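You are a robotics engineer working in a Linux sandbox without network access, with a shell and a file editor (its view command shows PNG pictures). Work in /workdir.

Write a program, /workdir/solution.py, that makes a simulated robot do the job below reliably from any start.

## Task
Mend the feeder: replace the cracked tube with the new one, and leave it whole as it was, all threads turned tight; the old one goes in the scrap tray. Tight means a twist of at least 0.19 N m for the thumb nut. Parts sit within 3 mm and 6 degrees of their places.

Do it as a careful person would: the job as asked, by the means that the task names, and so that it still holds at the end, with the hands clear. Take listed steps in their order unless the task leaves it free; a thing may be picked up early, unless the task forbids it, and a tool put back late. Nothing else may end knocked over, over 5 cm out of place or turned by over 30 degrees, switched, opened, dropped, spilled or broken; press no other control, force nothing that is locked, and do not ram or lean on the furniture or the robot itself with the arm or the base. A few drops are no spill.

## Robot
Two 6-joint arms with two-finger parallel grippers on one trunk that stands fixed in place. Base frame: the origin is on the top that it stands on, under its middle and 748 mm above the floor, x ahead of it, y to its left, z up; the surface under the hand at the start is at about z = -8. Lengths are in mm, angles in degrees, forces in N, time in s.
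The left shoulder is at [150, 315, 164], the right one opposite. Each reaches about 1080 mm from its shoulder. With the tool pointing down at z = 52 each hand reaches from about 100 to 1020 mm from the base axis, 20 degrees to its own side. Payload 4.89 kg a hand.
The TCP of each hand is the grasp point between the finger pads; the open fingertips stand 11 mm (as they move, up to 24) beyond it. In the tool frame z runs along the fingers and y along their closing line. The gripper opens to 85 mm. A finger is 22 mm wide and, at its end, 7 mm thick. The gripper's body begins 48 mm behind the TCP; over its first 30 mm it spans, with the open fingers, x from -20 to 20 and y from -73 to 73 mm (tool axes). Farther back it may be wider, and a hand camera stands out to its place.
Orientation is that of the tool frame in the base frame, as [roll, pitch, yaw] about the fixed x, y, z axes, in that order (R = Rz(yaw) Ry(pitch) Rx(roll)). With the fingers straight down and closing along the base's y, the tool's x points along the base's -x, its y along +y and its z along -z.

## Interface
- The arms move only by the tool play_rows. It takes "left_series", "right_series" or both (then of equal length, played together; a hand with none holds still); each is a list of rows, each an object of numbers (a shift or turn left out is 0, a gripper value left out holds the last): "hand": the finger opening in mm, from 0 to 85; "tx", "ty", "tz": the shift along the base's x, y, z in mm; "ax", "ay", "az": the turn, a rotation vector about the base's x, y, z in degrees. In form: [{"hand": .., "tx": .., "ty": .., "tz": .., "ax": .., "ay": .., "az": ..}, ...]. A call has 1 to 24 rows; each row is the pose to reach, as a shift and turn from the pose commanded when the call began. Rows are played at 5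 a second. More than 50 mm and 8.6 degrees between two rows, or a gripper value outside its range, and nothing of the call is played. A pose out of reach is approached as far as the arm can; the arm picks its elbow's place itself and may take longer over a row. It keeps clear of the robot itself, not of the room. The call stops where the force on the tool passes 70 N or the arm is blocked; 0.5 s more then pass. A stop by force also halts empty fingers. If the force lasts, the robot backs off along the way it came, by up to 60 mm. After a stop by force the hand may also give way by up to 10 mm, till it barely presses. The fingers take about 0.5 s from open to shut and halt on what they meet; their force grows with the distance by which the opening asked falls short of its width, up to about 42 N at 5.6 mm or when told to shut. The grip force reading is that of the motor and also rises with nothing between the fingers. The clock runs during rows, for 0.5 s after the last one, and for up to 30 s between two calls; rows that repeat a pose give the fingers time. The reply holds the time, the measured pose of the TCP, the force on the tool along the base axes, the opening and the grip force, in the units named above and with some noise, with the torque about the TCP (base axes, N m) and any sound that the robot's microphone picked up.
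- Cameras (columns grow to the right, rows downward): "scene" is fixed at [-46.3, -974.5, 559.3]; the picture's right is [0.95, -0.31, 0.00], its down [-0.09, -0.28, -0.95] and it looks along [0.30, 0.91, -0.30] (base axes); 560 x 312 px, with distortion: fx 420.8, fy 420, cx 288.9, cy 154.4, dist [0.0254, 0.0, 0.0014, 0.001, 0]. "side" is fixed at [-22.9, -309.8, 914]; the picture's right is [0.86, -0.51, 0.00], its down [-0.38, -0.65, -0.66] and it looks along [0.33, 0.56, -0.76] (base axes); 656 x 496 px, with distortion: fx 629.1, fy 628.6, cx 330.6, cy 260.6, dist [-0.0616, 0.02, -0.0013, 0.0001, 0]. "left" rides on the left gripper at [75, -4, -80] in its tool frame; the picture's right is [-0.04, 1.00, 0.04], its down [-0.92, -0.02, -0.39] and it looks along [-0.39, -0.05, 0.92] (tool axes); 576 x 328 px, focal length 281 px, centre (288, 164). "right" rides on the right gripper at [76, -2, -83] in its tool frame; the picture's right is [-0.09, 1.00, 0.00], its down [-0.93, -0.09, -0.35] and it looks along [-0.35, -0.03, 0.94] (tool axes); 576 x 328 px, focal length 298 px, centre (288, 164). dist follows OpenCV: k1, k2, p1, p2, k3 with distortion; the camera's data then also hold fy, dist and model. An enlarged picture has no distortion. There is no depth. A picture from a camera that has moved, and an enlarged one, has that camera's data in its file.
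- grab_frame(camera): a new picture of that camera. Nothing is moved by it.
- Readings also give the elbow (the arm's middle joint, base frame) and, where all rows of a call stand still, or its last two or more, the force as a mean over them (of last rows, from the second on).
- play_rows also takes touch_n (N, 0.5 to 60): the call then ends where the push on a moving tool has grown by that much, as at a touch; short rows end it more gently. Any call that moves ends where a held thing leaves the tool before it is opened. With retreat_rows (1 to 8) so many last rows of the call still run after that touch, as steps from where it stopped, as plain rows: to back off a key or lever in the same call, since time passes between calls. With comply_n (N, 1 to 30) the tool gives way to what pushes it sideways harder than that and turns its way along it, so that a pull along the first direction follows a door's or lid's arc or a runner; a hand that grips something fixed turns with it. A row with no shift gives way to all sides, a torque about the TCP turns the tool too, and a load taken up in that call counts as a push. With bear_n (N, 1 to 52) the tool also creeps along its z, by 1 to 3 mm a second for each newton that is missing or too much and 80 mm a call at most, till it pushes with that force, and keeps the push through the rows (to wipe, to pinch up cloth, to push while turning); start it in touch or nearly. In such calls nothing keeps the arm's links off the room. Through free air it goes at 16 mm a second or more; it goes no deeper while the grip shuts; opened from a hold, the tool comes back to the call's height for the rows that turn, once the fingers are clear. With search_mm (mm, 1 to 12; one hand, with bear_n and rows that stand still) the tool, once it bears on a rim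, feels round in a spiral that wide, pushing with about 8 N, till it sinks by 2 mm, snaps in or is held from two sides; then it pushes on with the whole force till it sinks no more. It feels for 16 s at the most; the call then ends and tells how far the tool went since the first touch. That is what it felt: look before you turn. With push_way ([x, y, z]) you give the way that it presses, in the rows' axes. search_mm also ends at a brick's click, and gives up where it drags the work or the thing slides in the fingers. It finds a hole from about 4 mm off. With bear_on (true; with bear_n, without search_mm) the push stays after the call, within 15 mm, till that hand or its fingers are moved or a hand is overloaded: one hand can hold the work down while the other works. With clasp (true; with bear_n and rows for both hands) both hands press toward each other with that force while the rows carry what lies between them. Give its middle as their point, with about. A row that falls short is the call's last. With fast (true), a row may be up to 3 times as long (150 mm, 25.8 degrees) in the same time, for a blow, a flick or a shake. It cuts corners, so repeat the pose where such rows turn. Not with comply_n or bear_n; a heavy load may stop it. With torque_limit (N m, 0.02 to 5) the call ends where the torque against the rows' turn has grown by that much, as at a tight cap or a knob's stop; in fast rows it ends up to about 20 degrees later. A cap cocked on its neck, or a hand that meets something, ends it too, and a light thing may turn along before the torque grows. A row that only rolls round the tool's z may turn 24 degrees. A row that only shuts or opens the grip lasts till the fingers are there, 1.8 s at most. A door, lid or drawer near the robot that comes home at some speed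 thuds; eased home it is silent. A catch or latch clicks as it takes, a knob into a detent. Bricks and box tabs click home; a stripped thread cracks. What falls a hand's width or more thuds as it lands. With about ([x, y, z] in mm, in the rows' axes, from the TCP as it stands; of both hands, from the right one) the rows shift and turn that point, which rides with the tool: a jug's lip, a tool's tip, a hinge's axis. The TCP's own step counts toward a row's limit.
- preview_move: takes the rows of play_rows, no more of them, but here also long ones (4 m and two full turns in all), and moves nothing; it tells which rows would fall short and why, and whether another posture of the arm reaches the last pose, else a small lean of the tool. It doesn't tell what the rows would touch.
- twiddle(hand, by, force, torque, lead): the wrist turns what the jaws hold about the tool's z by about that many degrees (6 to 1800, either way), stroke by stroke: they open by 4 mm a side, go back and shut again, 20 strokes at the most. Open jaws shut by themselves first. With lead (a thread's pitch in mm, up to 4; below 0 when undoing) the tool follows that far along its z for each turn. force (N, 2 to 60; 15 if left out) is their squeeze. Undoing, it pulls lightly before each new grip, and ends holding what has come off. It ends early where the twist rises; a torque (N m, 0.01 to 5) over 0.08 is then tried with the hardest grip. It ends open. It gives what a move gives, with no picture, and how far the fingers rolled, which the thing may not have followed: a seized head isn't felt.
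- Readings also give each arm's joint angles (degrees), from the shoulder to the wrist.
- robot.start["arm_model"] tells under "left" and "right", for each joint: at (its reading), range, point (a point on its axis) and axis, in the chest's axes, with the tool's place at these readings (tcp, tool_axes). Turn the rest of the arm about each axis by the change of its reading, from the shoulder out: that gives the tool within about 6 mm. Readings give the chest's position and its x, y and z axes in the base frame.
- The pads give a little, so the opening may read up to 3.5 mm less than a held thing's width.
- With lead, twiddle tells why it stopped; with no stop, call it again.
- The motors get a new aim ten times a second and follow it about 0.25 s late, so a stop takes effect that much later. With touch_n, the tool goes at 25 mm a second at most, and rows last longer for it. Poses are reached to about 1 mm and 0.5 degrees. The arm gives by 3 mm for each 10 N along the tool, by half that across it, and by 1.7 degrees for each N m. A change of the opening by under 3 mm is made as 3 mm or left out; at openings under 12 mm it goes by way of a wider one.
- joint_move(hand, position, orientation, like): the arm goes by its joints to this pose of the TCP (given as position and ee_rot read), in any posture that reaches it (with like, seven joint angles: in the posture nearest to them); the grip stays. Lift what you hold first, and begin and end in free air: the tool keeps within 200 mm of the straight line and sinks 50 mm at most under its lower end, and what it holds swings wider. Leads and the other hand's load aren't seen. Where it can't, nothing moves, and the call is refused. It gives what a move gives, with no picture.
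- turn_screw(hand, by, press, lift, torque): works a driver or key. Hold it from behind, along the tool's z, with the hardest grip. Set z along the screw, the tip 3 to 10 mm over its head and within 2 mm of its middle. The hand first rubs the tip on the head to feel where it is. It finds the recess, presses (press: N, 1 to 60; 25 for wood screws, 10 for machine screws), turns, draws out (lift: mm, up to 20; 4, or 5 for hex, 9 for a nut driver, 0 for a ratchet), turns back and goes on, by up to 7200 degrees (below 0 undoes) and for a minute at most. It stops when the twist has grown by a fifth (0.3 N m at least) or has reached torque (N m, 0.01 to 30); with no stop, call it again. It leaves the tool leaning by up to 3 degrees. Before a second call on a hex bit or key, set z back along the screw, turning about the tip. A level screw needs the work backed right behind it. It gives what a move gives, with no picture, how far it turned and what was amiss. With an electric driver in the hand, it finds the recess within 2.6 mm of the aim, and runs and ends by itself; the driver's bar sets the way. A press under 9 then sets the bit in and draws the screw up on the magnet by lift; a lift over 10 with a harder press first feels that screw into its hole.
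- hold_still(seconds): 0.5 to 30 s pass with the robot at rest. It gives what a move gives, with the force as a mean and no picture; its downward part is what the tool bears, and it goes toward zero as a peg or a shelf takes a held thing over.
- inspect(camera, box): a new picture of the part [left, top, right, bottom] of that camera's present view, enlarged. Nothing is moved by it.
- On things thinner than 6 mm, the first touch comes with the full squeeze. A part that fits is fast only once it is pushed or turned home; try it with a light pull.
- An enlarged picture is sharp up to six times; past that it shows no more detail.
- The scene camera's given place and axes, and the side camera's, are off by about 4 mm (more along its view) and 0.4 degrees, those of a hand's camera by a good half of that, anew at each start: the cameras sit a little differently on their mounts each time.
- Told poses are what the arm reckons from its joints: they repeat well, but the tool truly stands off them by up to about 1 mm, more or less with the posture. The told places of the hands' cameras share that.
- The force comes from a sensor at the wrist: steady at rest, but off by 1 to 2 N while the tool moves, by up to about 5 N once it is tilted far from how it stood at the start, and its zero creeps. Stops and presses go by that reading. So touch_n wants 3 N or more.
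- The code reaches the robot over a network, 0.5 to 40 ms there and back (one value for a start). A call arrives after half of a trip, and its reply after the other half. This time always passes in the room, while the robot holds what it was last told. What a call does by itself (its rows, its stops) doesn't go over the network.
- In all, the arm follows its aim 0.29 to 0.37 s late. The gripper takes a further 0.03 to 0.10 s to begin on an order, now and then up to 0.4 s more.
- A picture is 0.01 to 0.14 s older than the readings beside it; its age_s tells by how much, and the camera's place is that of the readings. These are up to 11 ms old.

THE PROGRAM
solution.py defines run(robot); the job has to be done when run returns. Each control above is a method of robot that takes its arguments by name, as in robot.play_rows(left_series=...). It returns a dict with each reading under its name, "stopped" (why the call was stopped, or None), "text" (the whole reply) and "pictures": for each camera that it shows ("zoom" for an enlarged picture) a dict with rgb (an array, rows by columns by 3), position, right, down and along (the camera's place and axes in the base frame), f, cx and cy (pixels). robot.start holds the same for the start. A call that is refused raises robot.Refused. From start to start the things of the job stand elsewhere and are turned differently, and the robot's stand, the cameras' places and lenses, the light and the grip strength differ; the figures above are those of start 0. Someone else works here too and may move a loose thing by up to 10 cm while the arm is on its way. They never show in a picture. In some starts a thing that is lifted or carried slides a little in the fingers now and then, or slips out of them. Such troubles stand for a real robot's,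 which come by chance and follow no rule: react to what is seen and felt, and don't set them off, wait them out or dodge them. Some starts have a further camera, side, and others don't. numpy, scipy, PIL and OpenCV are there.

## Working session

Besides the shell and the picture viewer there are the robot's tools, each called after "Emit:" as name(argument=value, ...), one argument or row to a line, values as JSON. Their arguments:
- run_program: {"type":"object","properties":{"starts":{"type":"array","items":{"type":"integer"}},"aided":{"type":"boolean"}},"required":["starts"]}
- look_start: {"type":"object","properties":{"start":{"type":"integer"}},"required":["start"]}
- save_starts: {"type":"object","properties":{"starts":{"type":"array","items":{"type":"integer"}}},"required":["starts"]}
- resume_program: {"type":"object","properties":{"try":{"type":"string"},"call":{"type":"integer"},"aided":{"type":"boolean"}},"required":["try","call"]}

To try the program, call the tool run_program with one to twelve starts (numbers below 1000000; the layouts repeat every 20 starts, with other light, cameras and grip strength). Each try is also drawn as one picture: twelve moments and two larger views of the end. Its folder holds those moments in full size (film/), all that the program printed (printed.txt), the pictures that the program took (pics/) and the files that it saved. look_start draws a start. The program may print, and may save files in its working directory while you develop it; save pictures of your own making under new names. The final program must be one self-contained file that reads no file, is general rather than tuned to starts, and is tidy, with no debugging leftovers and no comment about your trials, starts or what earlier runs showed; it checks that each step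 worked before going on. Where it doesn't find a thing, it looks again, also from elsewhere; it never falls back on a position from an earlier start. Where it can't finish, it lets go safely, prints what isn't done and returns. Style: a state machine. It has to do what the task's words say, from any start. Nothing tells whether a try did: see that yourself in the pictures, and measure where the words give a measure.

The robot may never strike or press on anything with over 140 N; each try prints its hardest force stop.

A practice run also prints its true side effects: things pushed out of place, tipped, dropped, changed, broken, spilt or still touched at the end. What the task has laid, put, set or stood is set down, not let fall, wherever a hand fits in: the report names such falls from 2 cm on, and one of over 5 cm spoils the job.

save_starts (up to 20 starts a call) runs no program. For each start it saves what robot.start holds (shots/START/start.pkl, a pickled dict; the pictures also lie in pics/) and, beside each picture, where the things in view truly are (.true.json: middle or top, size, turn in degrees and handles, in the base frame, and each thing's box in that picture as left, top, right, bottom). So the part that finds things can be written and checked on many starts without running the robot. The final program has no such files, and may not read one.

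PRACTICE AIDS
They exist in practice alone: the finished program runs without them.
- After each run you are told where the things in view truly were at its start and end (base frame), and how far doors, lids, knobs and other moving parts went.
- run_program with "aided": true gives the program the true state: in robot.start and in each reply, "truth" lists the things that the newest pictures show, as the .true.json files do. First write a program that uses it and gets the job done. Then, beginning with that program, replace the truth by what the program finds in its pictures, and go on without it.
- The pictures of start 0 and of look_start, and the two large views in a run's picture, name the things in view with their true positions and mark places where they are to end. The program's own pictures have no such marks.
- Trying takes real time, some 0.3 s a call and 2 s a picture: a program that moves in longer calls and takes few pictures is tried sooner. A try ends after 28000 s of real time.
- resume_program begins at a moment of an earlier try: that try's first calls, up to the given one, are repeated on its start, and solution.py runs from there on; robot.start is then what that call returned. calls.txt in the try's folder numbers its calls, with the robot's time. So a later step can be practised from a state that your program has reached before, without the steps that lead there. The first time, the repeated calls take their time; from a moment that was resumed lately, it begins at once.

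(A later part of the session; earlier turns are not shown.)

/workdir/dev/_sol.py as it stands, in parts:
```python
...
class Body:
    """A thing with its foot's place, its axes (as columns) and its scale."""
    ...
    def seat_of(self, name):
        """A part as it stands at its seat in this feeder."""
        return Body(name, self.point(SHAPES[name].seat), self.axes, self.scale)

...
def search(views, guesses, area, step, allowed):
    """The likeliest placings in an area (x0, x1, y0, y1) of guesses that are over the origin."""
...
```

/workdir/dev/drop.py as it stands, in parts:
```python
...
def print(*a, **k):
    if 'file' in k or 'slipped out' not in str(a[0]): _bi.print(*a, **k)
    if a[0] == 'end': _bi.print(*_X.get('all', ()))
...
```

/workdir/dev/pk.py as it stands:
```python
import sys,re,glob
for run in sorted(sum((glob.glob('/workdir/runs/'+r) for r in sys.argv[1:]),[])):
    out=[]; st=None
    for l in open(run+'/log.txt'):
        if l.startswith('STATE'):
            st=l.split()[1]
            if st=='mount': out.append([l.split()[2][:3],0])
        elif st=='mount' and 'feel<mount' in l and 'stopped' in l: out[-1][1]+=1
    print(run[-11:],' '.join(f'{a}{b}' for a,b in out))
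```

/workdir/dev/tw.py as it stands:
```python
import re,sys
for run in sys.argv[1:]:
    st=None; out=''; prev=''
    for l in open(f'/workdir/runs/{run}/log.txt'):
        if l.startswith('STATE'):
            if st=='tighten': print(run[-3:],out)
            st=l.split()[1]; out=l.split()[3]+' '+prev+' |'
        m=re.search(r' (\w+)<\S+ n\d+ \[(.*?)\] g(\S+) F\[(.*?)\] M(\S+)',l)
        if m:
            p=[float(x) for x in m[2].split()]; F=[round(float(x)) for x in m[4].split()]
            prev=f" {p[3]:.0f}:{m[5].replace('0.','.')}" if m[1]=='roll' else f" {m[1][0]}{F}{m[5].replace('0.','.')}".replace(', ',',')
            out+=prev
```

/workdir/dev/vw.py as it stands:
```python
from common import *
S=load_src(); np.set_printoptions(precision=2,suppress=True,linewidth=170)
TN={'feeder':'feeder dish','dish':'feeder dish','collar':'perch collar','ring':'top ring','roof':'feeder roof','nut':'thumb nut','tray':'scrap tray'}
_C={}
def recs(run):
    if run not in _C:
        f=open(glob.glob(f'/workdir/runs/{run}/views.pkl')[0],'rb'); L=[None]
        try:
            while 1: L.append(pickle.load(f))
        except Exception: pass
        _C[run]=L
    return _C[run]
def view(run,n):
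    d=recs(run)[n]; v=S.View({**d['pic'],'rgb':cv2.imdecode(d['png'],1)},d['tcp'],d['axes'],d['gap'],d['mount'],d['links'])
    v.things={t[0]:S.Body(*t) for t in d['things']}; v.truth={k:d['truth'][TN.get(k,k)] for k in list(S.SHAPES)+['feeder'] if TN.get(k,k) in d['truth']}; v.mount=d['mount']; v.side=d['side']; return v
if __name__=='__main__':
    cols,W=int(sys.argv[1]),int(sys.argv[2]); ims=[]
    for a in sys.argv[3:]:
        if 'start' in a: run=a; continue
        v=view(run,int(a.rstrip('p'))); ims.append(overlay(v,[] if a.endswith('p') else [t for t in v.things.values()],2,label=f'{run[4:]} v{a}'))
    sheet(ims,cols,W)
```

Emit:
run_program(
  starts=[68,69,70,71,72,73,74,75,76,77],
)

```text
start 68: the program ran to its end; ended at 595 s after 394 calls; force stops 0; side effects: none; picture: runs/022_start68/film.png
truly, at the start (base frame, mm): feeder dish middle [253.0, 155.0, 87.0], turned -124.0 degrees; new tube middle [208.0, -33.0, 25.0], turned 84.0 degrees; perch collar middle [253.0, 155.0, 78.0], turned -124.0 degrees; short tube middle [253.0, 155.0, 104.0], turned -124.0 degrees; feeder roof middle [253.0, 155.0, 145.0], turned -124.0 degrees; thumb nut middle [253.0, 155.0, 181.0], turned -124.0 degrees; cracked tube middle [253.0, 155.0, 43.0], turned -124.0 degrees; scrap tray top [346.0, 361.0, 0.0], turned -102.0 degrees; leaflet middle [520.0, -46.0, 121.0], turned -108.0 degrees; bird seed carton middle [713.0, 507.0, 88.0], turned -146.0 degrees; scrap tray middle [346.0, 361.0, 9.0], turned -102.0 degrees
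truly, at the end (base frame, mm): feeder dish middle [252.0, 155.0, 87.0], turned -125.0 degrees; new tube middle [253.0, 154.0, 43.0], turned 139.0 degrees; perch collar middle [252.0, 155.0, 78.0], turned -125.0 degrees; short tube middle [252.0, 155.0, 104.0], turned -124.0 degrees; feeder roof middle [253.0, 155.0, 145.0], turned -125.0 degrees; thumb nut middle [252.0, 155.0, 181.0], turned 18.0 degrees; cracked tube middle [346.0, 361.0, 29.0], turned -94.0 degrees; scrap tray top [346.0, 361.0, 0.0], turned -102.0 degrees
end 594.6 394 61

start 69: the program ran to its end; ended at 669 s after 446 calls; force stops 0; side effects: none; picture: runs/022_start69/film.png
truly, at the start (base frame, mm): feeder dish middle [272.0, -60.0, 78.0], turned -102.0 degrees; new tube middle [192.0, -200.0, 21.0], turned 110.0 degrees; perch collar middle [272.0, -60.0, 70.0], turned -102.0 degrees; short tube middle [272.0, -60.0, 94.0], turned -102.0 degrees; feeder roof middle [272.0, -60.0, 133.0], turned -102.0 degrees; thumb nut middle [272.0, -60.0, 166.0], turned -102.0 degrees; cracked tube middle [272.0, -60.0, 38.0], turned -102.0 degrees; bird seed carton middle [548.0, 357.0, 24.0], turned -56.0 degrees; leaflet middle [616.0, -84.0, 134.0], turned -80.0 degrees; scrap tray middle [351.0, 146.0, 8.0], turned -81.0 degrees
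truly, at the end (base frame, mm): feeder dish middle [272.0, -60.0, 78.0], turned -102.0 degrees; new tube middle [272.0, -60.0, 38.0], turned 98.0 degrees; perch collar middle [272.0, -59.0, 70.0], turned -100.0 degrees; short tube middle [272.0, -59.0, 94.0], turned -103.0 degrees; feeder roof middle [272.0, -59.0, 133.0], turned -103.0 degrees; thumb nut middle [272.0, -60.0, 166.0], turned 23.0 degrees; cracked tube middle [352.0, 147.0, 25.0], turned -132.0 degrees; scrap tray top [351.0, 146.0, -3.0], turned -81.0 degrees
end 668.1 446 62

start 70: the program ran to its end; ended at 622 s after 424 calls; force stops 0; side effects: none; picture: runs/022_start70/film.png
truly, at the start (base frame, mm): feeder dish middle [189.0, 264.0, 82.0], turned -89.0 degrees; new tube middle [183.0, 24.0, 24.0], turned -73.0 degrees; perch collar middle [189.0, 264.0, 74.0], turned -89.0 degrees; short tube middle [189.0, 264.0, 98.0], turned -89.0 degrees; feeder roof middle [189.0, 264.0, 137.0], turned -88.0 degrees; thumb nut middle [189.0, 264.0, 171.0], turned -89.0 degrees; cracked tube middle [189.0, 264.0, 41.0], turned -89.0 degrees; scrap tray top [265.0, 467.0, 1.0], turned -97.0 degrees; leaflet middle [516.0, 112.0, 138.0], turned -94.0 degrees
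truly, at the end (base frame, mm): feeder dish middle [188.0, 262.0, 82.0], turned -92.0 degrees; new tube middle [189.0, 262.0, 41.0], turned -75.0 degrees; perch collar middle [188.0, 262.0, 74.0], turned -92.0 degrees; short tube middle [188.0, 262.0, 98.0], turned -92.0 degrees; feeder roof middle [188.0, 262.0, 137.0], turned -91.0 degrees; thumb nut middle [188.0, 262.0, 171.0], turned -92.0 degrees; cracked tube middle [265.0, 465.0, 29.0], turned -89.0 degrees; scrap tray top [265.0, 467.0, 1.0], turned -97.0 degrees
end 622.0 424 60

start 71: the program ran to its end; ended at 654 s after 439 calls; force stops 0; side effects: none; picture: runs/022_start71/film.png
truly, at the start (base frame, mm): feeder dish middle [346.0, -65.0, 88.0], turned -143.0 degrees; new tube middle [246.0, -275.0, 27.0], turned -136.0 degrees; perch collar middle [346.0, -65.0, 80.0], turned -143.0 degrees; short tube middle [346.0, -65.0, 105.0], turned -143.0 degrees; feeder roof middle [346.0, -65.0, 147.0], turned -143.0 degrees; thumb nut middle [346.0, -65.0, 182.0], turned -143.0 degrees; cracked tube middle [346.0, -65.0, 45.0], turned -143.0 degrees; scrap tray top [279.0, 198.0, 2.0], turned -72.0 degrees; leaflet middle [568.0, 64.0, 137.0], turned -73.0 degrees; bird seed carton middle [477.0, 434.0, 59.0], turned -89.0 degrees
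truly, at the end (base frame, mm): feeder dish middle [346.0, -65.0, 88.0], turned -143.0 degrees; new tube middle [347.0, -65.0, 45.0], turned -100.0 degrees; perch collar middle [347.0, -65.0, 80.0], turned -143.0 degrees; short tube middle [347.0, -65.0, 105.0], turned -145.0 degrees; feeder roof middle [347.0, -65.0, 147.0], turned -144.0 degrees; thumb nut middle [346.0, -65.0, 182.0], turned 70.0 degrees; cracked tube middle [278.0, 202.0, 31.0], turned -143.0 degrees; scrap tray top [279.0, 198.0, 2.0], turned -72.0 degrees
end 653.8 439 61

start 72: the program ran to its end; ended at 630 s after 433 calls; force stops 0; side effects: none; picture: runs/022_start72/film.png
truly, at the start (base frame, mm): feeder dish middle [303.0, -14.0, 85.0], turned -81.0 degrees; new tube middle [280.0, -199.0, 26.0], turned 98.0 degrees; perch collar middle [303.0, -14.0, 77.0], turned -81.0 degrees; short tube middle [303.0, -14.0, 101.0], turned -81.0 degrees; feeder roof middle [303.0, -14.0, 141.0], turned -81.0 degrees; thumb nut middle [303.0, -14.0, 175.0], turned -81.0 degrees; cracked tube middle [303.0, -14.0, 43.0], turned -81.0 degrees; scrap tray top [273.0, 330.0, 2.0], turned -82.0 degrees; bird seed carton middle [628.0, 501.0, 82.0], turned -92.0 degrees; leaflet middle [554.0, 57.0, 138.0], turned -94.0 degrees; scrap tray middle [273.0, 330.0, 12.0], turned -82.0 degrees
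truly, at the end (base frame, mm): feeder dish middle [303.0, -14.0, 85.0], turned -81.0 degrees; new tube middle [303.0, -15.0, 43.0], turned 16.0 degrees; perch collar middle [303.0, -14.0, 76.0], turned -81.0 degrees; short tube middle [304.0, -15.0, 101.0], turned -82.0 degrees; feeder roof middle [303.0, -14.0, 141.0], turned -81.0 degrees; thumb nut middle [303.0, -14.0, 175.0], turned -4.0 degrees; cracked tube middle [274.0, 330.0, 31.0], turned -81.0 degrees; scrap tray top [273.0, 330.0, 2.0], turned -82.0 degrees
end 630.0 433 62

start 73: the program ran to its end; ended at 582 s after 401 calls; force stops 0; side effects: none; picture: runs/022_start73/film.png
truly, at the start (base frame, mm): feeder dish middle [225.0, 90.0, 80.0], turned -82.0 degrees; new tube middle [372.0, 34.0, 22.0], turned 40.0 degrees; perch collar middle [225.0, 90.0, 72.0], turned -82.0 degrees; short tube middle [225.0, 90.0, 96.0], turned -82.0 degrees; feeder roof middle [225.0, 90.0, 135.0], turned -82.0 degrees; thumb nut middle [225.0, 90.0, 168.0], turned -82.0 degrees; cracked tube middle [225.0, 90.0, 39.0], turned -82.0 degrees; scrap tray top [341.0, 359.0, -2.0], turned -114.0 degrees; leaflet middle [578.0, 54.0, 127.0], turned -90.0 degrees; bird seed carton middle [625.0, 542.0, 89.0], turned -57.0 degrees; scrap tray middle [341.0, 359.0, 9.0], turned -114.0 degrees
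truly, at the end (base frame, mm): feeder dish middle [225.0, 90.0, 80.0], turned -83.0 degrees; new tube middle [225.0, 90.0, 39.0], turned -42.0 degrees; perch collar middle [225.0, 90.0, 72.0], turned -82.0 degrees; short tube middle [225.0, 90.0, 96.0], turned -83.0 degrees; feeder roof middle [225.0, 90.0, 135.0], turned -82.0 degrees; thumb nut middle [225.0, 90.0, 168.0], turned -51.0 degrees; cracked tube middle [341.0, 361.0, 26.0], turned -112.0 degrees; scrap tray top [341.0, 359.0, -2.0], turned -114.0 degrees
end 581.9 401 61

start 74: the program ran to its end; ended at 601 s after 444 calls; force stops 0; side effects: none; picture: runs/022_start74/film.png
truly, at the start (base frame, mm): feeder dish middle [319.0, 84.0, 86.0], turned -74.0 degrees; new tube middle [251.0, -93.0, 23.0], turned 100.0 degrees; perch collar middle [319.0, 84.0, 77.0], turned -74.0 degrees; short tube middle [319.0, 84.0, 103.0], turned -74.0 degrees; feeder roof middle [319.0, 84.0, 146.0], turned -74.0 degrees; thumb nut middle [319.0, 84.0, 183.0], turned -74.0 degrees; cracked tube middle [319.0, 84.0, 41.0], turned -74.0 degrees; scrap tray top [337.0, 336.0, -4.0], turned -74.0 degrees; bird seed carton middle [626.0, 619.0, 89.0], turned -98.0 degrees; scrap tray middle [337.0, 336.0, 6.0], turned -74.0 degrees; leaflet middle [599.0, 157.0, 135.0], turned -82.0 degrees
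truly, at the end (base frame, mm): feeder dish middle [318.0, 84.0, 86.0], turned -75.0 degrees; new tube middle [318.0, 84.0, 41.0], turned 27.0 degrees; perch collar middle [319.0, 84.0, 77.0], turned -71.0 degrees; short tube middle [318.0, 84.0, 103.0], turned -75.0 degrees; feeder roof middle [318.0, 83.0, 146.0], turned -74.0 degrees; thumb nut middle [318.0, 84.0, 183.0], turned 5.0 degrees; cracked tube middle [338.0, 336.0, 27.0], turned -74.0 degrees; scrap tray top [337.0, 336.0, -4.0], turned -74.0 degrees
end 600.5 444 63

start 75: the program ran to its end; ended at 1398 s after 965 calls; force stops 0; side effects: none; picture: runs/022_start75/film.png
truly, at the start (base frame, mm): feeder dish middle [302.0, 149.0, 78.0], turned -73.0 degrees; new tube middle [229.0, -25.0, 20.0], turned 68.0 degrees; perch collar middle [302.0, 149.0, 69.0], turned -73.0 degrees; short tube middle [302.0, 149.0, 94.0], turned -73.0 degrees; feeder roof middle [302.0, 149.0, 133.0], turned -73.0 degrees; thumb nut middle [302.0, 149.0, 167.0], turned -73.0 degrees; cracked tube middle [302.0, 149.0, 37.0], turned -73.0 degrees; scrap tray top [318.0, 486.0, -4.0], turned -104.0 degrees; leaflet middle [572.0, 164.0, 128.0], turned -92.0 degrees; bird seed carton middle [564.0, 654.0, 78.0], turned -19.0 degrees; scrap tray middle [318.0, 486.0, 6.0], turned -104.0 degrees
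truly, at the end (base frame, mm): feeder dish middle [306.0, 151.0, 78.0], turned -70.0 degrees; new tube middle [306.0, 151.0, 37.0], turned -3.0 degrees; perch collar middle [306.0, 150.0, 69.0], turned -69.0 degrees; short tube middle [306.0, 151.0, 94.0], turned -69.0 degrees; feeder roof middle [306.0, 150.0, 133.0], turned -70.0 degrees; thumb nut middle [306.0, 151.0, 167.0], turned -133.0 degrees; cracked tube middle [314.0, 484.0, 24.0], turned -74.0 degrees; scrap tray top [318.0, 486.0, -4.0], turned -104.0 degrees
mount: the part slipped out of the fingers
end 1397.5 965 103

start 76: the program ran to its end; ended at 643 s after 431 calls; force stops 0; side effects: none; picture: runs/022_start76/film.png
truly, at the start (base frame, mm): feeder dish middle [277.0, 120.0, 94.0], turned -112.0 degrees; new tube middle [258.0, -85.0, 31.0], turned 97.0 degrees; perch collar middle [277.0, 120.0, 85.0], turned -112.0 degrees; short tube middle [277.0, 120.0, 112.0], turned -112.0 degrees; feeder roof middle [277.0, 120.0, 155.0], turned -112.0 degrees; thumb nut middle [277.0, 120.0, 193.0], turned -112.0 degrees; cracked tube middle [277.0, 120.0, 49.0], turned -112.0 degrees; scrap tray top [294.0, 405.0, 4.0], turned -73.0 degrees; bird seed carton middle [566.0, 656.0, 94.0], turned -100.0 degrees; leaflet middle [568.0, 197.0, 136.0], turned -84.0 degrees
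truly, at the end (base frame, mm): feeder dish middle [276.0, 121.0, 94.0], turned -112.0 degrees; new tube middle [277.0, 121.0, 49.0], turned 164.0 degrees; perch collar middle [277.0, 121.0, 85.0], turned -114.0 degrees; short tube middle [277.0, 122.0, 112.0], turned -111.0 degrees; feeder roof middle [277.0, 122.0, 155.0], turned -114.0 degrees; thumb nut middle [276.0, 121.0, 193.0], turned -120.0 degrees; cracked tube middle [294.0, 412.0, 35.0], turned -112.0 degrees; scrap tray top [294.0, 405.0, 4.0], turned -73.0 degrees
end 642.2 431 66

start 77: the program ran to its end; ended at 611 s after 423 calls; force stops 0; side effects: none; picture: runs/022_start77/film.png
truly, at the start (base frame, mm): feeder dish middle [251.0, -163.0, 87.0], turned -27.0 degrees; new tube middle [92.0, -212.0, 25.0], turned -126.0 degrees; perch collar middle [251.0, -163.0, 78.0], turned -27.0 degrees; short tube middle [251.0, -163.0, 104.0], turned -27.0 degrees; feeder roof middle [251.0, -163.0, 145.0], turned -27.0 degrees; thumb nut middle [251.0, -163.0, 181.0], turned -27.0 degrees; cracked tube middle [251.0, -163.0, 43.0], turned -27.0 degrees; scrap tray top [357.0, 131.0, 0.0], turned -74.0 degrees; leaflet middle [570.0, -223.0, 127.0], turned -84.0 degrees; scrap tray middle [357.0, 131.0, 9.0], turned -74.0 degrees
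truly, at the end (base frame, mm): feeder dish middle [251.0, -163.0, 87.0], turned -27.0 degrees; new tube middle [250.0, -163.0, 43.0], turned -153.0 degrees; perch collar middle [251.0, -164.0, 78.0], turned -27.0 degrees; short tube middle [251.0, -163.0, 103.0], turned -28.0 degrees; feeder roof middle [251.0, -163.0, 145.0], turned -22.0 degrees; thumb nut middle [251.0, -163.0, 181.0], turned 132.0 degrees; cracked tube middle [356.0, 129.0, 29.0], turned -27.0 degrees; scrap tray top [357.0, 131.0, 0.0], turned -74.0 degrees
end 610.4 423 61
```

```bash
cd /workdir/dev; rm -rf src_022; cp -r src src_022; python tw.py $(cd ../runs; ls -d 022*) | cut -c1-330; python pk.py '022*'; grep STATE ../runs/022_start75/log.txt | awk '{printf "%s:%s:%s ", $2,substr($3,1,3),$(NF-1)}' | cut -c1-2500; echo; grep "collar" ../runs/022_start74/log.txt | grep "onrod\|sight\|STATE" | sed 's/  */ /g' | cut -c1-150; grep "sight.*feeder" ../runs/022_start74/log.txt | sed 's/  */ /g' | cut -c1-150 | sed -n '1p;4p;$p'
```

```text
t68 #360  -126:.11 | -129:.13 -132:.16 -135:.17 -138:.21 -140:.22 -142:.24 -144:.25 -146:.29 -148:.23 -150:.22 -152:.33 n[4,0,0].02 n[1,-2,0].15 s[0,-1,0].00 134:.00 r[0,0,0].01 s[0,0,0]-.27 n[-4,4,8]-.12 n[-2,1,7]-.19 131:.19 128:.45 127:.44
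t69 #424  -35:.11 | -38:.12 -41:.13 -44:.17 -47:.18 -50:.21 -52:.22 -54:.24 -56:.26 -58:.29 -60:.30 -62:.31 -64:.33
t70 #385  15:.11 | 12:.02 9:.04 6:-.07 3:.13 0:.15 -3:-.07 -6:.21 -8:.22 -10:-.21 -12:.20 -14:.30 -16:-.16 -18:-.02 -20:.39 -22:.17 -24:.44 -25:.22 -27:.46 n[0,0,1].44 s[0,0,0].00 155:-.01 r[0,0,0]-.04 s[1,-2,1].10 n[-1,0,8].00 152:-.22 149:.32 147:.58
t71 #412  58:.09 | 55:.11 52:.11 49:.11 46:.14 43:.16 40:.17 38:.20 34:.22 32:.12 30:.16 29:.23 27:.30 24:.18 23:.21 21:.22 18:.29 17:.47
t72 #407  187:.10 | 184:.11 181:.15 178:.15 175:.16 172:.13 169:.12 166:.15 163:.23 161:.24 159:.27 157:.30 155:.23 153:.30 151:.30
t73 #378  2:.17 | -0:.19 -4:.19 -7:.15 -10:.17 -12:.18 -16:.23 -18:.25 -20:.28 -21:.28 -23:.32 -25:.33 -27:.35
t74 #404  -10:.10 | -13:.13 -16:.14 -19:.13 -22:.15 -25:.14 -28:.16 -31:.17 -34:.15 -37:.18 -40:.22 -42:.22 -44:.22 -46:.21 -48:.24 -50:.26 -52:.21 n[0,0,0].17 s[0,0,1].01 130:.02 r[0,0,0].01 s[0,0,0]-.17 n[-2,2,8].14 127:.25 126:.33 124:.35 122:.34 120:.33 118:.34 116:.35
t75 #420  118:.13 | 115:.13 112:.16 109:.17 106:.19 103:.24 101:.25 99:.27 97:.27 95:.27 93:.32 91:.35
t75 #705  -62:.09 | -66:.09 -69:.10 -72:.10 -74:.10 -78:.12 -81:.15 -83:.17 -86:.18 -89:.16 -93:.11 -96:.05 -99:.10 -102:.19 -104:.23 -106:.23 -108:.24 -110:.26 -112:.26 -114:.30 -116:.32
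t75 #934  -63:.09 | -66:.09 -68:.10 -72:.12 -74:.14 -77:.15 -80:.19 -83:.20 -85:.17 -87:.14 -89:.10 -91:.12 -93:.18 -95:.21 -97:.23 -99:.26 -101:.26 -103:.27 -105:.21 -107:.30 -109:.33
t76 #414  -48:.19 | -51:.19 -54:.16 -57:.28 -59:.29 -61:.31 -63:.34 -65:.37
t77 #403  153:.20 | 150:.19 149:.19 147:.21 145:.23 142:.27 141:.27 139:.32 137:.31 135:.26 133:.27
022_start68 new1 col1 sho1 rin1 roo1 nut1
022_start69 new1 col1 sho1 rin2 roo1 nut1
022_start70 new1 col1 sho1 rin1 roo1 nut1
022_start71 new1 col1 sho1 rin1 roo1 nut1
022_start72 new1 col1 sho1 rin1 roo1 nut2
022_start73 new1 col1 sho1 rin1 roo1 nut1
022_start74 new1 col2 sho1 rin1 roo1 nut1
022_start75 new1 col1 sho1 rin1 roo1 nut1 nut0 nut1 nut1
022_start76 new1 col1 sho1 rin6 roo1 nut1
022_start77 new1 col1 sho1 rin1 roo1 nut1
start:Non:#0 choose:Non:#13 calibrate:nut:#14 choose:nut:#26 pick:nut:#26 loosen:nut:#31 unscrew:nut:#39 lift:nut:#95 put_aside:nut:#97 choose:nut:#104 pick:roo:#104 lift:roo:#109 put_aside:roo:#111 choose:roo:#118 pick:rin:#118 lift:rin:#122 put_aside:rin:#124 choose:rin:#131 pick:sho:#131 lift:sho:#135 put_aside:sho:#137 choose:sho:#144 pick:col:#144 lift:col:#148 put_aside:col:#150 choose:col:#157 pick:cra:#157 lift:cra:#161 scrap:cra:#163 choose:cra:#171 aim:new:#171 pick:new:#174 lift:new:#179 mount:new:#181 leave_mounted:new:#188 choose:new:#191 aim:col:#191 pick:col:#193 lift:col:#197 mount:col:#199 leave_mounted:col:#206 choose:col:#209 aim:sho:#209 pick:sho:#211 lift:sho:#215 mount:sho:#217 leave_mounted:sho:#223 choose:sho:#226 aim:rin:#226 pick:rin:#228 lift:rin:#232 mount:rin:#234 leave_mounted:rin:#241 choose:rin:#244 aim:roo:#244 pick:roo:#246 lift:roo:#250 mount:roo:#252 leave_mounted:roo:#259 choose:roo:#262 aim:nut:#262 pick:nut:#264 lift:nut:#269 mount:nut:#271 screw:nut:#277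 tighten:nut:#420 leave_mounted:nut:#431 choose:nut:#435 pick:nut:#435 unscrew:nut:#440 lift:nut:#496 put_aside:nut:#498 choose:nut:#505 aim:nut:#505 pick:nut:#508 lift:nut:#513 mount:nut:#515 recover:nut:#516 review:nut:#517 choose:nut:#527 pick:nut:#528 lift:nut:#533 put_aside:nut:#535 choose:nut:#542 review:nut:#542 choose:nut:#558 pick:nut:#559 lift:nut:#563 put_aside:nut:#565 choose:nut:#571 aim:nut:#571 pick:nut:#574 lift:nut:#579 mount:nut:#581 screw:nut:#587 tighten:nut:#705 leave_mounted:nut:#725 choose:nut:#729 pick:nut:#729 unscrew:nut:#733 lift:nut:#791 put_aside:nut:#793 choose:nut:#801 aim:nut:#801 pick:nut:#804 lift:nut:#809 mount:nut:#811 screw:nut:#817 tighten:nut:#934 leave_mounted:nut:#954 choose:nut:#959 review:nut:#959 choose:nut:#965 

STATE pick collar #128 t198
 sight v23 0.83 collar mid [319.1 85.6 76.7] lean 0.0 yaw -74 moved [ 0.5 -1.2 0. ] 
STATE lift collar #132 t206
STATE put_aside collar #134 t210
STATE choose collar #141 t222
STATE aim collar #175 t279
STATE pick collar #177 t282
 sight v34 0.86 collar mid [ 336.6 -175. 3. ] lean 0.0 yaw -72 moved [0.8 0.3 0. ] 
STATE lift collar #181 t290
STATE mount collar #183 t292
STATE leave_mounted collar #196 t313
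 onrod v38 0.81 collar mid [318.5 84.6 76.8] lean 0.7 yaw -77 
STATE turn_true collar #199 t316
STATE leave_mounted collar #202 t323
 onrod v39 0.80 collar mid [317.8 85.2 77.5] lean 1.1 yaw -74 
STATE choose collar #205 t326
 onrod v40 0.78 collar mid [316.7 86.1 76.7] lean 0.6 yaw -74 
 sight v28 0.85 feeder mid [317.8 83.5 86. ] lean 0.0 yaw -74 moved [-0.2 -1.6 0. ] 
 sight v33 0.76 feeder mid [317.8 83.7 86. ] lean 0.0 yaw -74 moved [-0. 0.1 0. ] 
 sight v61 0.86 feeder mid [319.8 88.6 95.5] lean 0.0 yaw -74 moved [1.9 5.4 0. ] 
```

```bash
cd /workdir/dev; ./lg 022_start75 429 441 170; echo; ./lg 022_start75 724 733 170 | grep -v " r#"; ./lg 022_start75 953 965 170| grep -v " r#"; echo; ./lg 022_start75 513 560 150 | grep -v "travel<\|sight.*\(feeder\|tray\|cracked\)"; grep -h "onrod.*nut" ../runs/02[12]*/log.txt | awk '{print $3, $(NF>14?11:NF-2)}' | tr '\n' ';'
```

```text
 r#429 t632 l roll<turn_nut n1 [301.4 149.3 181. 95.1 0.1] g24.1/36 F[-1.3 0.2 5.3] M0.27 
 r#430 t633 l roll<turn_nut n1 [301.4 149.2 181. 93.1 -0.] g24.1/35 F[-1.2 0.2 5.3] M0.32 
 r#431 t634 l roll<turn_nut n1 [301.4 149.3 181. 91.1 0.] g24.1/36 F[-1. 0.2 5.5] M0.35 
STATE leave_mounted nut #431 t634
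 r#432 t635 l nudge<bear n2 [301.4 149.3 181. 91. -0.] g24.1/35 F[0.5 -0.7 0.2] M0.29 
 r#433 t636 l set_gap<let_go n2 [301.4 149.3 180.9 90.5 0.] g46.9/0 F[0.1 -0.2 0.] M0.01 
 r#434 t638 l release<leave_mounted n4 [301. 149.5 251.1 90.5 0.] g46.9/0 F[0. -0.5 -0.4] M-0.01 
 sight v57 0.88 feeder mid [301.2 149.5 86.6] yaw -74 moved [-0. -0.1 0.] 
 onrod v57 0.88 nut mid [301.5 147.7 170.8] lean 0.2 yaw -74 
STATE choose nut #435 t638
 plan left nut (([301.5, 147.7, 184. , 90. , 0.]), ([185. , 75. , -8.3]), 90)
STATE pick nut #435 t638
 r#436 t643 l travel<pick n20 [300.9 148.7 252.4 -57.8 0.1] g46.9/0 F[0. 0.2 -0.3] M0.00 
 r#437 t647 l travel<pick n18 [301.2 148. 254.3 -191.1 0.3] g46.9/0 F[0. -0.3 -0.3] M0.00 
 sight v58 0.92 nut mid [303. 149.2 170.8] yaw -74 moved [1.5 1.5 0.] 
 r#439 t651 l feel<reach_for n15 [303. 149.1 183.9 -191. 0.3] g46.9/0 F[0.3 0.1 0.4] M0.03 
 r#440 t653 l set_gap<grip n2 [303. 149. 184.1 -190.9 0.3] g24.1/50 F[0.4 0.3 0.4] M0.13 
STATE unscrew nut #440 t653
 r#441 t654 l nudge<threaded n2 [303. 149. 184.1 -190.9 0.3] g24.1/50 F[0.5 -0.7 -8.4] M0.00 

STATE leave_mounted nut #725 t1058
 sight v92 0.87 feeder mid [301.8 148.9 86.6] yaw -74 moved [0. -0.1 0.] 
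 onrod v92 0.88 nut mid [302.5 150.7 171.] lean 0.1 yaw -74 
STATE choose nut #729 t1061
 plan left nut (([302.5, 150.7, 184.3, -120. , 0.]), ([360. , 25. , -8.3]), -120)
STATE pick nut #729 t1061
 sight v93 0.92 nut mid [303.3 149.2 171.] yaw -74 moved [0.8 -1.5 0.] 
STATE unscrew nut #733 t1069
STATE leave_mounted nut #954 t1387
 sight v99 0.88 feeder mid [305.2 150.8 86.6] yaw -74 moved [0.3 0.3 0.] 
 onrod v99 0.89 nut mid [305.7 151.8 169.4] lean 1.4 yaw -73 
STATE choose nut #959 t1392
STATE review nut #959 t1392
 sight v100 0.91 feeder mid [305.4 150.7 86.6] yaw -74 moved [0.2 -0.2 0.] 
 sight v101 0.87 feeder mid [305.9 150.9 86.6] yaw -74 moved [0.6 0.1 0.] 
 sight v102 1.03 tray mid [316.7 485. 6.5] yaw -14 moved [3. 0.7 0.] 
 sight v103 0.89 cracked tube mid [313.3 483.3 24.1] yaw -74 moved [-0.9 -0.8 0.] 
STATE choose nut #965 t1398

 r#513 t779 l set_gap<grip n2 [184.8 75.8 19.2 89.9 0.1] g24.1/32 F[-0.6 0. 0.] M-0.02 
STATE lift nut #513 t779
 r#514 t780 l feel<lift n2 [184.7 75.8 27.6 89.9 0.1] g24.1/32 F[-0.2 0.3 -1.6] M-0.03 
 r#515 t782 l lift<<module> n3 [184.9 76.1 52.1 89.9 0.1] g24.1/32 F[-0.1 -0.3 -1.5] M-0.03 
STATE mount nut #515 t782
 !! play_shifts Trouble('the part slipped out of the fingers')
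 !! mount Trouble('the part slipped out of the fingers')
STATE recover nut #516 t783
 r#517 t785 l free_hand<recover n5 [185.1 76. 232. 89.9 0.1] g18.5/0 F[-0.2 0.4 -0.7] M-0.03 
STATE review nut #517 t785
 r#519 t790 r man_lookouts<look_from_above n7 [305. -230.5 655.2 -0.1 -15.8] g85.1/0 F[-1.3 0.4 -1.1] M0.03 
 exam v69 0.88 nut mid [184.9 129.3 -8.3] lean 180.0 yaw 100 
 found nut mid [184.9 129.3 -8.3] lean 180.0 yaw 100 1.011 
STATE choose nut #527 t790
 seated False nut off [-117. -19.9 -175.7] lean 180.0 rod [301.9 149.2 -8.3] 
 plan left nut None
 plan right nut None
 plan left nut (([184.9, 129.3, 17.5, -120. , 0.]), ([235. , 25. , -8.3]), -120)
 r#528 t807 r employ<make_plan n7 [59.5 -200.8 680.6 40.1 0.] g85.1/0 F[-0.1 0. -0.9] M0.03 
STATE pick nut #528 t807
 seated False nut off [-117. -19.9 -175.7] lean 180.0 rod [301.9 149.2 -8.3] 
 sight v70 0.95 nut mid [184.1 129.9 -8.3] lean 180.0 yaw 100 moved [-0.8 0.6 -0.] 
 r#532 t817 l feel<reach_for n15 [183.8 130.1 17.8 -119.9 0.] g46.5/0 F[-0.3 0.4 0.3] M-0.01 
 r#533 t820 l set_gap<grip n2 [183.6 130.2 17.9 -119.9 -0.] g24.1/51 F[-0.8 0.6 1.7] M0.00 
STATE lift nut #533 t820
 r#534 t820 l feel<lift n2 [183.5 130.2 25.6 -119.9 -0.] g24.1/50 F[0.3 0.2 -1.9] M-0.01 
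 r#535 t822 l lift<<module> n3 [183.6 130.5 50.6 -119.9 -0.] g24.1/51 F[0.1 0.1 -1.5] M-0.02 
STATE put_aside nut #535 t822
 gauge v71 nut mid [241.4 35.5 65.1] lean 120.0 yaw 119 change(tool) [0.4 -0.1 0.3] 
 r#539 t826 l set_down<put_aside n1 [230. 15.6 77.9 -120. -60.] g24.1/51 F[-2.9 1.4 -3.] M-0.48 
 r#540 t830 l feel<set_down n17 [230. 15.9 14.9 -120. -60.] g24.1/51 F[-3.1 1.5 -1.1] M-0.44 STOP 15: the force 
 r#541 t831 l set_gap<let_go n2 [230. 15.9 14.9 -120. -60.] g46.9/0 F[-2.9 1.2 -2.3] M-0.46 
 r#542 t833 l release<set_down n6 [187. -59.3 64.9 -120.1 -60.] g46.9/0 F[-2.5 1.2 -2.8] M-0.43 
STATE choose nut #542 t833
STATE review nut #542 t833
 r#544 t839 r man_lookouts<look_from_above n7 [305.3 -231. 654.7 -0.1 -15.9] g85.1/0 F[-0.4 0.5 -0.6] M0.05 
 exam v79 0.53 nut mid [309. 5. -2.5] lean 151.0 yaw -161 
 exam v81 0.73 nut mid [229.5 20.9 4.8] lean 85.7 yaw -38 
 exam v83 0.43 nut mid [228.2 135.8 3.7] lean 93.8 yaw -79 
 exam v85 0.58 nut mid [122.1 -77.6 7.3] lean 7.5 yaw -0 
 found nut mid [229.5 20.9 4.8] lean 85.7 yaw -38 1.011 
STATE choose nut #558 t839
 seated False nut off [-72.3 -128.3 -162.5] lean 85.7 rod [301.9 149.2 -8.3] 
 plan left nut (([223.3, 13. , 18.3, 52. , 45.]), ([360. , 0. , -8.3]), 52)
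 r#559 t847 r employ<make_plan n7 [59.7 -200.5 680.7 40. -0.1] g85.1/0 F[0.3 0.2 -1.1] M0.02 
STATE pick nut #559 t847
 seated False nut off [-72.3 -128.3 -162.5] lean 85.7 rod [301.9 149.2 -8.3] 
 sight v86 0.91 nut mid [228.4 20.7 4.7] lean 84.3 yaw -39 moved [-1.1 -0.2 -0.1] 
0.90 yaw;0.92 0.6;0.92 1.0;0.88 0.7;0.87 0.7;0.90 yaw;0.84 0.7;0.90 1.0;0.89 0.7;0.92 1.1;0.85 0.4;0.91 0.4;0.88 0.5;0.88 0.2;0.88 0.1;0.89 1.4;0.89 1.2;0.89 1.3;
```

```bash
cd /workdir/dev; cat > se.py <<'E'
import re,glob,sys,numpy as np,collections
np.set_printoptions(precision=1,suppress=True,linewidth=200)
D=collections.defaultdict(list)
for f in sum((glob.glob(f'/workdir/runs/{r}/log.txt') for r in sys.argv[1:]),[]):
    on=False
    for l in open(f):
        if 'onrod' in l: on=l.split()[1]
        m=re.search(r'seated (\w+) (.*) off \[(.*)\] lean (\S+)',l)
        if m and on:
            o=[float(x) for x in m[3].split()]; D[m[2]].append([np.hypot(*o[:2]),o[2],float(m[4])])
            if m[1]=='False' or abs(o[2])>2.3 or np.hypot(*o[:2])>3.2: print(f.split('/')[-2],on,m[1],m[2],o,m[4])
            on=False
for k,v in D.items():
    v=np.array(v); print(k,len(v),'mean',v.mean(0),'sd',v.std(0),'min',v.min(0),'max',v.max(0))
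E
python se.py '015*' '02*'
```

```text
022_start75 v60 False nut [-117.0, -19.9, -175.7] 180.0
nut 1 mean [ 118.7 -175.7  180. ] sd [0. 0. 0.] min [ 118.7 -175.7  180. ] max [ 118.7 -175.7  180. ]
```

```bash
cd /workdir/dev; cat > se.py <<'E'
from vw import *
import re,collections
np.set_printoptions(precision=1,suppress=True,linewidth=200)
D=collections.defaultdict(list)
for f in sum((glob.glob(f'/workdir/runs/{r}/log.txt') for r in sys.argv[1:]),[]):
    run=f.split('/')[-2]
    for l in open(f):
        m=re.search(r'onrod v(\d+) (\S+) (.*) mid \[(.*?)\] lean (\S+)',l)
        if m and int(m[1])+1<len(recs(run)):
            fe=[S.Body(*t) for t in recs(run)[int(m[1])+1]['things'] if t[0]=='feeder'][0]
            o=np.array([float(x) for x in m[4].split()])-fe.seat_of(m[3]).middle; tl=round(np.degrees(np.arccos(-recs(run)[int(m[1])]['axes'][2,2]))/45)*45
            D[m[3],tl].append([np.hypot(*o[:2]),o[2],float(m[5])])
            if abs(o[2])>2.5 or np.hypot(*o[:2])>3.3: print(run,m[1],m[2],m[3],o,m[5])
    recs.__globals__['_C'].clear()
for k,v in D.items():
    v=np.array(v); print(k,len(v),'mean',v.mean(0),'sd',v.std(0),'min',v.min(0),'max',v.max(0))
E
python se.py '015*' '02*'
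```

```text
015_start64 51 0.85 short tube [-0.2 -0.9  2.9] 0.7
022_start70 42 1.09 short tube [ 1.1 -0.7  2.8] 0.6
021_start11 104 1.07 short tube [-1.1 -0.9  2.7] 0.3
022_start76 43 1.02 short tube [-0.1 -0.1  2.7] 0.6
022_start75 57 0.88 nut [ 0.1 -1.8  3.5] 0.2
022_start75 92 0.88 nut [0.7 1.7 3.7] 0.1
('new tube', 45) 66 mean [1.  0.4 0.9] sd [0.5 0.6 0.3] min [ 0.2 -0.8  0.1] max [2.3 2.  1.5]
('collar', 45) 69 mean [1.1 0.  0.3] sd [0.5 0.3 0.2] min [ 0.1 -0.6  0.1] max [2.5 0.9 1.1]
('short tube', 45) 28 mean [1.1 0.4 0.7] sd [0.6 0.5 0.3] min [ 0.2 -0.8  0.1] max [2.6 1.3 1.2]
('short tube', 0) 29 mean [0.9 1.4 0.4] sd [0.5 0.7 0.2] min [ 0.1 -0.1  0.1] max [1.8 2.9 0.7]
('ring', 0) 55 mean [0.6 0.8 0.2] sd [0.4 0.8 0.2] min [ 0.  -1.1  0. ] max [1.6 2.4 0.8]
('roof', 0) 61 mean [ 0.7 -0.8  0.4] sd [0.3 0.6 0.2] min [ 0.1 -2.4  0.1] max [1.5 0.3 0.8]
('nut', 0) 29 mean [0.6 0.8 0.9] sd [0.5 1.3 0.4] min [ 0.1 -1.3  0.1] max [1.8 3.7 1.6]
```

```bash
cd /workdir/dev; ./lg 022_start70 372 416 120 | sed 's/roll<turn_nut/T/' ; ./lg 022_start70 30 44 120 | sed 's/roll<turn_nut/T/'
```

```text
 r#372 t568 l T n1 [187. 264.3 184.7 115.2 -0.3] g23.9/45 F[-2.6 0.3 5.6] M0.02 
 r#373 t569 l nudge<bear n2 [186.9 264.3 184.7 115.1 -0.4] g23.9/45 F[3.9 1.8 3.6] M-0.01 
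 r#374 t570 l nudge<bear n2 [187. 264.3 184.7 115.1 -0.3] g23.9/45 F[-3.1 -0.1 7.1] M0.01 
 r#375 t571 l nudge<bear n2 [186.9 264.2 184.7 115.1 -0.3] g23.9/45 F[3.7 1. 2.1] M0.01 
 r#376 t572 l nudge<bear n2 [186.9 264.3 184.7 115. -0.4] g23.9/45 F[-0.2 0.1 6.] M-0.02 
 r#377 t573 l T n1 [187. 264.2 184.6 95. -0.3] g23.9/44 F[0.7 -0.1 4.1] M0.01 
 r#378 t574 l T n1 [187. 264.2 184.5 75.1 -0.3] g23.9/45 F[0.4 -0.5 4.4] M0.01 
 r#379 t575 l T n1 [187. 264.2 184.5 55.1 -0.3] g23.9/45 F[0.5 -0.3 4.8] M-0.01 
 r#380 t576 l T n1 [187.1 264.1 184.4 35.1 -0.3] g23.9/45 F[-2.7 -0.2 6.9] M0.02 
 r#381 t577 l nudge<bear n2 [187.1 264.1 184.4 34.9 -0.3] g23.9/45 F[-2.2 0.6 7.3] M0.03 
 r#382 t578 l nudge<bear n2 [187.1 264.2 184.4 34.9 -0.4] g23.9/44 F[1.2 -3.6 1.7] M-0.02 
 r#383 t579 l nudge<bear n2 [187. 264.1 184.4 34.9 -0.2] g23.9/45 F[3.6 0.7 4.3] M0.00 
 r#384 t580 l nudge<bear n2 [187.1 264.1 184.4 34.9 -0.3] g23.9/45 F[-2.4 0.6 7.3] M0.03 
 r#385 t581 l T n1 [187.1 264.1 184.3 15.1 -0.2] g23.9/45 F[-0.8 -0.3 6.] M0.11 
STATE tighten nut #385 t581
 r#386 t582 l T n1 [187.1 264.1 184.3 11.8 -0.2] g23.9/45 F[-1.7 0.5 7.2] M0.02 
 r#387 t583 l T n1 [187. 264.1 184.3 8.9 -0.2] g23.9/44 F[0.3 0.2 4.4] M0.04 
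 r#388 t584 l T n1 [187. 264.1 184.3 6.1 -0.2] g23.9/44 F[-1.5 0.2 6.] M-0.07 
 r#389 t585 l T n1 [187. 264.1 184.3 3.1 -0.1] g23.9/45 F[-0.7 0.8 6.4] M0.13 
 r#390 t586 l T n1 [187. 264.1 184.3 0.2 -0.1] g23.9/45 F[-0.2 0.6 4.3] M0.15 
 r#391 t587 l T n1 [187. 264.1 184.3 -2.8 -0.] g23.9/45 F[-1. -0.5 4.8] M-0.07 
 r#392 t588 l T n1 [186.9 264. 184.1 -5.9 0.] g23.9/45 F[-0.6 0.5 5.] M0.21 
 r#393 t589 l T n1 [186.9 264. 184.1 -7.9 -0.] g23.9/45 F[-0.5 2.1 6.6] M0.22 
 r#394 t590 l T n1 [186.9 264. 184.1 -9.8 -0.] g23.9/45 F[-1.6 -0.2 5.3] M-0.21 
 r#395 t590 l T n1 [186.9 264. 184.1 -11.8 -0.] g23.9/45 F[-1.3 0.4 7.] M0.20 
 r#396 t591 l T n1 [186.8 264. 184. -13.8 0.1] g23.9/45 F[-0.4 1.4 5.4] M0.30 
 r#397 t592 l T n1 [186.8 264. 184. -15.6 0.1] g23.9/45 F[-1.2 -0.3 5.6] M-0.16 
 r#398 t593 l T n1 [186.8 264. 184. -17.6 0.1] g23.9/45 F[-1.7 -0.3 5.9] M-0.02 
 r#399 t594 l T n1 [186.8 264. 183.9 -19.6 0.] g23.9/45 F[-1.4 1.1 6.7] M0.39 
 r#400 t595 l T n1 [186.8 264. 183.9 -21.5 0.1] g23.9/45 F[-1.8 -0.8 5.6] M0.17 
 r#401 t596 l T n1 [186.9 264. 183.8 -23.5 -0.1] g23.9/45 F[-1. -0.7 5.2] M0.44 
 r#402 t597 l T n1 [186.9 264. 183.8 -25.2 -0.1] g23.9/46 F[-1.2 -0.1 5.4] M0.22 
 r#403 t598 l T n1 [187. 264. 183.8 -27.1 0.] g23.6/45 F[-1.2 0. 5.8] M0.46 
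 r#404 t599 l nudge<bear n2 [186.9 263.9 183.8 -27.7 -0.] g23.6/45 F[-0.1 -0.1 0.8] M0.44 
 r#405 t600 l set_gap<let_go n2 [186.9 263.9 183.7 -28.3 -0.] g36.9/0 F[0.1 -0.2 0.3] M0.00 
 r#406 t603 l roll<regrip n8 [187. 264.2 183.4 154.9 0.1] g36.9/0 F[0.5 -0.1 0.2] M-0.01 
 r#407 t604 l regrip<tighten n1 [186.7 263.9 185.3 154.4 -0.3] g36.9/0 F[-0.1 0.1 0.] M-0.04 
 r#408 t605 l set_gap<grip n2 [186.9 263.5 185.5 154.5 -0.3] g23.9/74 F[0.7 -2.2 1.1] M0.10 
 r#409 t606 l nudge<bear n2 [187.2 263.6 185.4 154.6 -0.3] g23.9/73 F[-1.1 -0.3 8.] M0.00 
 r#410 t607 l T n1 [187.3 263.8 185.4 152.2 -0.3] g23.9/73 F[-2. -1.3 8.9] M-0.22 
 r#411 t608 l T n1 [187.4 263.9 185.3 149.3 -0.3] g23.9/74 F[-1.5 -0.7 7.5] M0.32 
 r#412 t609 l T n1 [187.5 263.8 185.3 147.1 -0.3] g23.9/74 F[-1.3 -0.7 8.3] M0.58 
STATE leave_mounted nut #412 t609
 r#413 t610 l nudge<bear n2 [186.9 263.3 185.2 146.5 -0.4] g23.9/73 F[2.5 -1.6 1.2] M-0.02 
 r#414 t611 l nudge<bear n2 [187.1 262.9 185.1 146.5 -0.4] g23.9/73 F[2.5 -2.5 0.2] M-0.02 
 r#415 t612 l nudge<bear n2 [187.9 262.6 185.1 146.6 -0.3] g23.9/74 F[0.5 -1.8 0.1] M0.31 
 r#416 t614 l set_gap<let_go n2 [187.8 262.5 186.3 146.6 -0.3] g46.5/0 F[0. 0.4 0.4] M0.03 
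 r#30 t47 l T n1 [188.6 263.7 185.3 -161.6 -0.1] g23.9/81 F[-2.3 1.3 8.5] M-0.12 
 r#31 t48 l nudge<bear n2 [188.6 263.7 185.3 -161.6 -0.1] g23.9/80 F[-2. 1.5 8.8] M-0.10 
 r#32 t49 l T n1 [188.6 263.8 185.3 -155.6 -0.1] g23.9/80 F[-1.7 1.5 8.9] M-0.06 
 r#33 t50 l T n1 [188.6 263.8 185.3 -149.6 -0.1] g23.9/80 F[-2.2 1.6 9.3] M-0.03 
STATE unscrew nut #33 t50
 r#34 t51 l nudge<bear n2 [188.5 263.9 185.4 -149.5 -0.2] g23.9/80 F[4.4 -2.6 0.2] M0.00 
 r#35 t52 l nudge<bear n2 [188.6 263.8 185.3 -149.5 -0.1] g23.9/80 F[0.6 0.3 0.3] M0.00 
 r#36 t53 l nudge<threaded n2 [188.5 263.9 185.4 -149.5 -0.1] g23.9/80 F[0.8 0. -11.5] M0.02 
 r#37 t55 l nudge<threaded n2 [188.5 263.9 185.4 -149.5 -0.1] g23.9/81 F[0.1 0.6 0.3] M0.03 
 r#38 t58 l T n13 [188.5 263.7 186.1 155.2 -0.1] g23.9/81 F[0.6 0.2 -0.1] M-0.01 
 r#39 t59 l nudge<threaded n2 [188.2 263.8 186.2 155.2 -0.1] g23.9/80 F[0.1 0.1 -12.1] M0.01 
 r#40 t60 l nudge<threaded n2 [188.3 263.8 186.2 155.2 -0.1] g23.9/80 F[0.5 -0.4 -3.8] M0.01 
 r#41 t62 l nudge<bear n2 [188.3 263.8 186.1 155.2 -0.1] g23.9/81 F[-0.2 -0.1 2.6] M0.01 
 r#42 t64 l nudge<bear n2 [188.3 263.8 186.1 155.2 -0.1] g23.9/80 F[0.3 -0.2 0.2] M0.01 
 r#43 t65 l set_gap<let_go n2 [188.3 263.8 186.1 155.2 -0.1] g36.9/0 F[0.7 -0.1 0.2] M0.00 
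 r#44 t68 l roll<regrip n14 [188.9 263.5 185.8 -173. 0.2] g36.9/0 F[0.3 0.3 0.] M0.00 
```

```bash
cd /workdir/dev; cat xp.py; for r in 016_start58 017_start58 018_start58; do echo == $r; head -c 1500 ../runs/$r/printed.txt; done; grep -l "mean" ../runs/*/printed.txt | head; grep -h -i "mean" ../runs/*/printed.txt | head -3 | cut -c1-900
```

```text
import numpy as np
SIDE='left'
def run(robot):
    def c(rows,**k): return robot.play_rows(**{SIDE+'_series':rows},**k)
    def f(r): return f"{r[SIDE+'_moment'][2]:.2f}({r[SIDE+'_contact_force'][2]:.0f})".replace('0.','.')
    def still(tag,n=4):
        R=[c([{}]) for i in range(n)]; r=R[-1]
        print(tag,r[SIDE+'_position'][2],round(r[SIDE+'_ee_rot'][2]),r[SIDE+'_finger_gap'],r[SIDE+'_finger_force'],*map(f,R))
    def gap(g): c([{'hand':g},{}])
    def mv(**k): return c([k,k])
    def turns(n,a=-3): print('  turn',*[f(c([{'az':a,'tz':a/360}])) for i in range(n)])
== 016_start58
still 201.7 -71 [2, 2, 7] 0.09  | ['left_position', 'left_ee_rot', 'left_contact_force', 'left_mean force', 'left_moment', 'left_finger_gap', 'left_finger_force', 'left_joint angles', 'left_elbow', "left joints allow a turn about the tool's z of"]
clock: 924.6
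left_position: [219.7, 146.4, 201.7]
left_ee_rot: [-179.6, -0.2, -70.6]
left_contact_force: [1.6, 1.6, 6.7]
left_mean force: [-1.28, 1.26, 8.26]
left_moment: [0.13, 0.05, 0.09]
left_finger_gap: 27.3
left_finger_force: 83.5
left_joint angles: [34.8, -27.1, 0.0, 131.8, 105.0, 90.2, 144.2]
left_elbow: [-103.1, 525.2, 542.0]
right_position: [59.7, -201.1, 680.6]
right_ee_rot: [179.9, 0.0, -140.0]
right_contact_force: [-0.6, 0.6, -0.2]
right_mean force: [-0.51, 0.91, -0.06]
right_moment:
t 201.7 -73 [-4, -2, 9] -0.08  | t 201.7 -76 [-3, 0, 7] -0.04  | t 201.6 -79 [-4, -2, 6] -0.02  | s1 201.5 -79 [-4, -1, 6] -0.06  | s1 201.4 -79 [3, -2, 0] 0.0  | s1 201.3 -79 [4, -1, 3] 0.1  | s3 201.2 -79 [-4, -1, 7] 0.0  | s3 201.1 -79 [4, -1, 0] 0.03  | s3 200.9 -79 [-1, 0, 9] -0.06  | t3 200.8 -82 [3, -3, 0] -0.03  | t3 200.7 -85 [-1, -1, 2] -0.02  | t3 200.6 -88 [1, -2, 0] 0.03  | t3 200.4 -92 [3, -2, 0] 0.03  | t3 200.4 -94 [-3, -1, 3] -0.1  | t3 200.3 -97 [-5, 1, 6] 0.0  | == 017_start58
asis 201.7 -71 27.3 83.1 .06(8) .08(5) -.08(8) -.04(9)
nopress 201.8 -71 27.3 83.0 -.03(4) -.04(1) -.06(0) -.06(1)
open 201.8 -71 39.3 0.2 -.01(-0) -.01(0)
regrip 201.9 -70 27.3 83.2 -.03(3) -.06(2) .01(2) .05(0)
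soft 201.9 -70 27.3 32.4 .12(0) .12(-0) .02(-0) -.12(-0)
softpress 201.9 -70 27.3 32.3 .05(9) -.10(8) -.08(8) -.02(8)
  turn .17(7) .20(8) .23(8) .29(7) .34(8)
hard+20 201.3 -65 26.5 83.3 .07(0) .00(-0) .07(-0) -.02(-4)
press 201.0 -65 26.5 82.5 -.10(10) .08(4) .14(4) .02(1)
  turn .05(2) .01(7) .17(1) .03(1) -.07(0) .03(-0) .15(5) -.03(4) .02(12) .02(-0)
end 200.3 -95 26.5 82.9 .01(-1) .14(2) .07(1) -.05(5)
== 018_start58
45N 201.8 -71 27.3 47.2 .09(0) .00(0) -.09(1) .10(1)
press 201.7 -71 27.3 47.2 .11(8) -.11(7) .11(7) -.12(7)
  turn .16(8) .20(8) .23(7) .21(7) .13(9) .10(9) .39(7)
end 201.6 -92 27.3 47.6 .36(8) .29(10) -.22(6) .18(6)
again 201.6 -92 27.3 41.0 .12(10) .20(8)
  turn .43(8) .31(8) .40(6) .31(9)
  turn -.40(10) -.32(10) -.30(9) -.24(10) -.12(6) -.21(8) -.17(8) -.15(8) -.14(8) -.11(8) .00(10) -.08(9) -.09(9) -.08(8)
../runs/003_start0/printed.txt
../runs/004_start0/printed.txt
../runs/005_start0/printed.txt
../runs/016_start58/printed.txt
right_mean force: [-0.13, 0.02, 0.11]
clock: 138.3 ; position: [208.7, 157.3, 179.6] ; ee_rot: [-180.0, 0.5, 29.7] ; contact_force: [-0.3, 0.0, 0.3] ; mean force: [-0.23, -0.08, 0.23] ; moment: [-0.01, -0.06, 0.01] ; finger_gap: 35.1 ; finger_force: 0.1 ; fingers rolled: -840.0 ; strokes: 6 | stopped None
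clock: 200.1 ; position: [209.3, 157.6, 181.4] ; ee_rot: [179.8, 0.1, 29.2] ; contact_force: [0.1, 0.1, -0.2] ; mean force: [-0.11, 0.03, -0.08] ; moment: [-0.02, 0.01, 0.03] ; finger_gap: 35.1 ; finger_force: 0.1 ; fingers rolled: -720.0 ; strokes: 5 | stopped None
```

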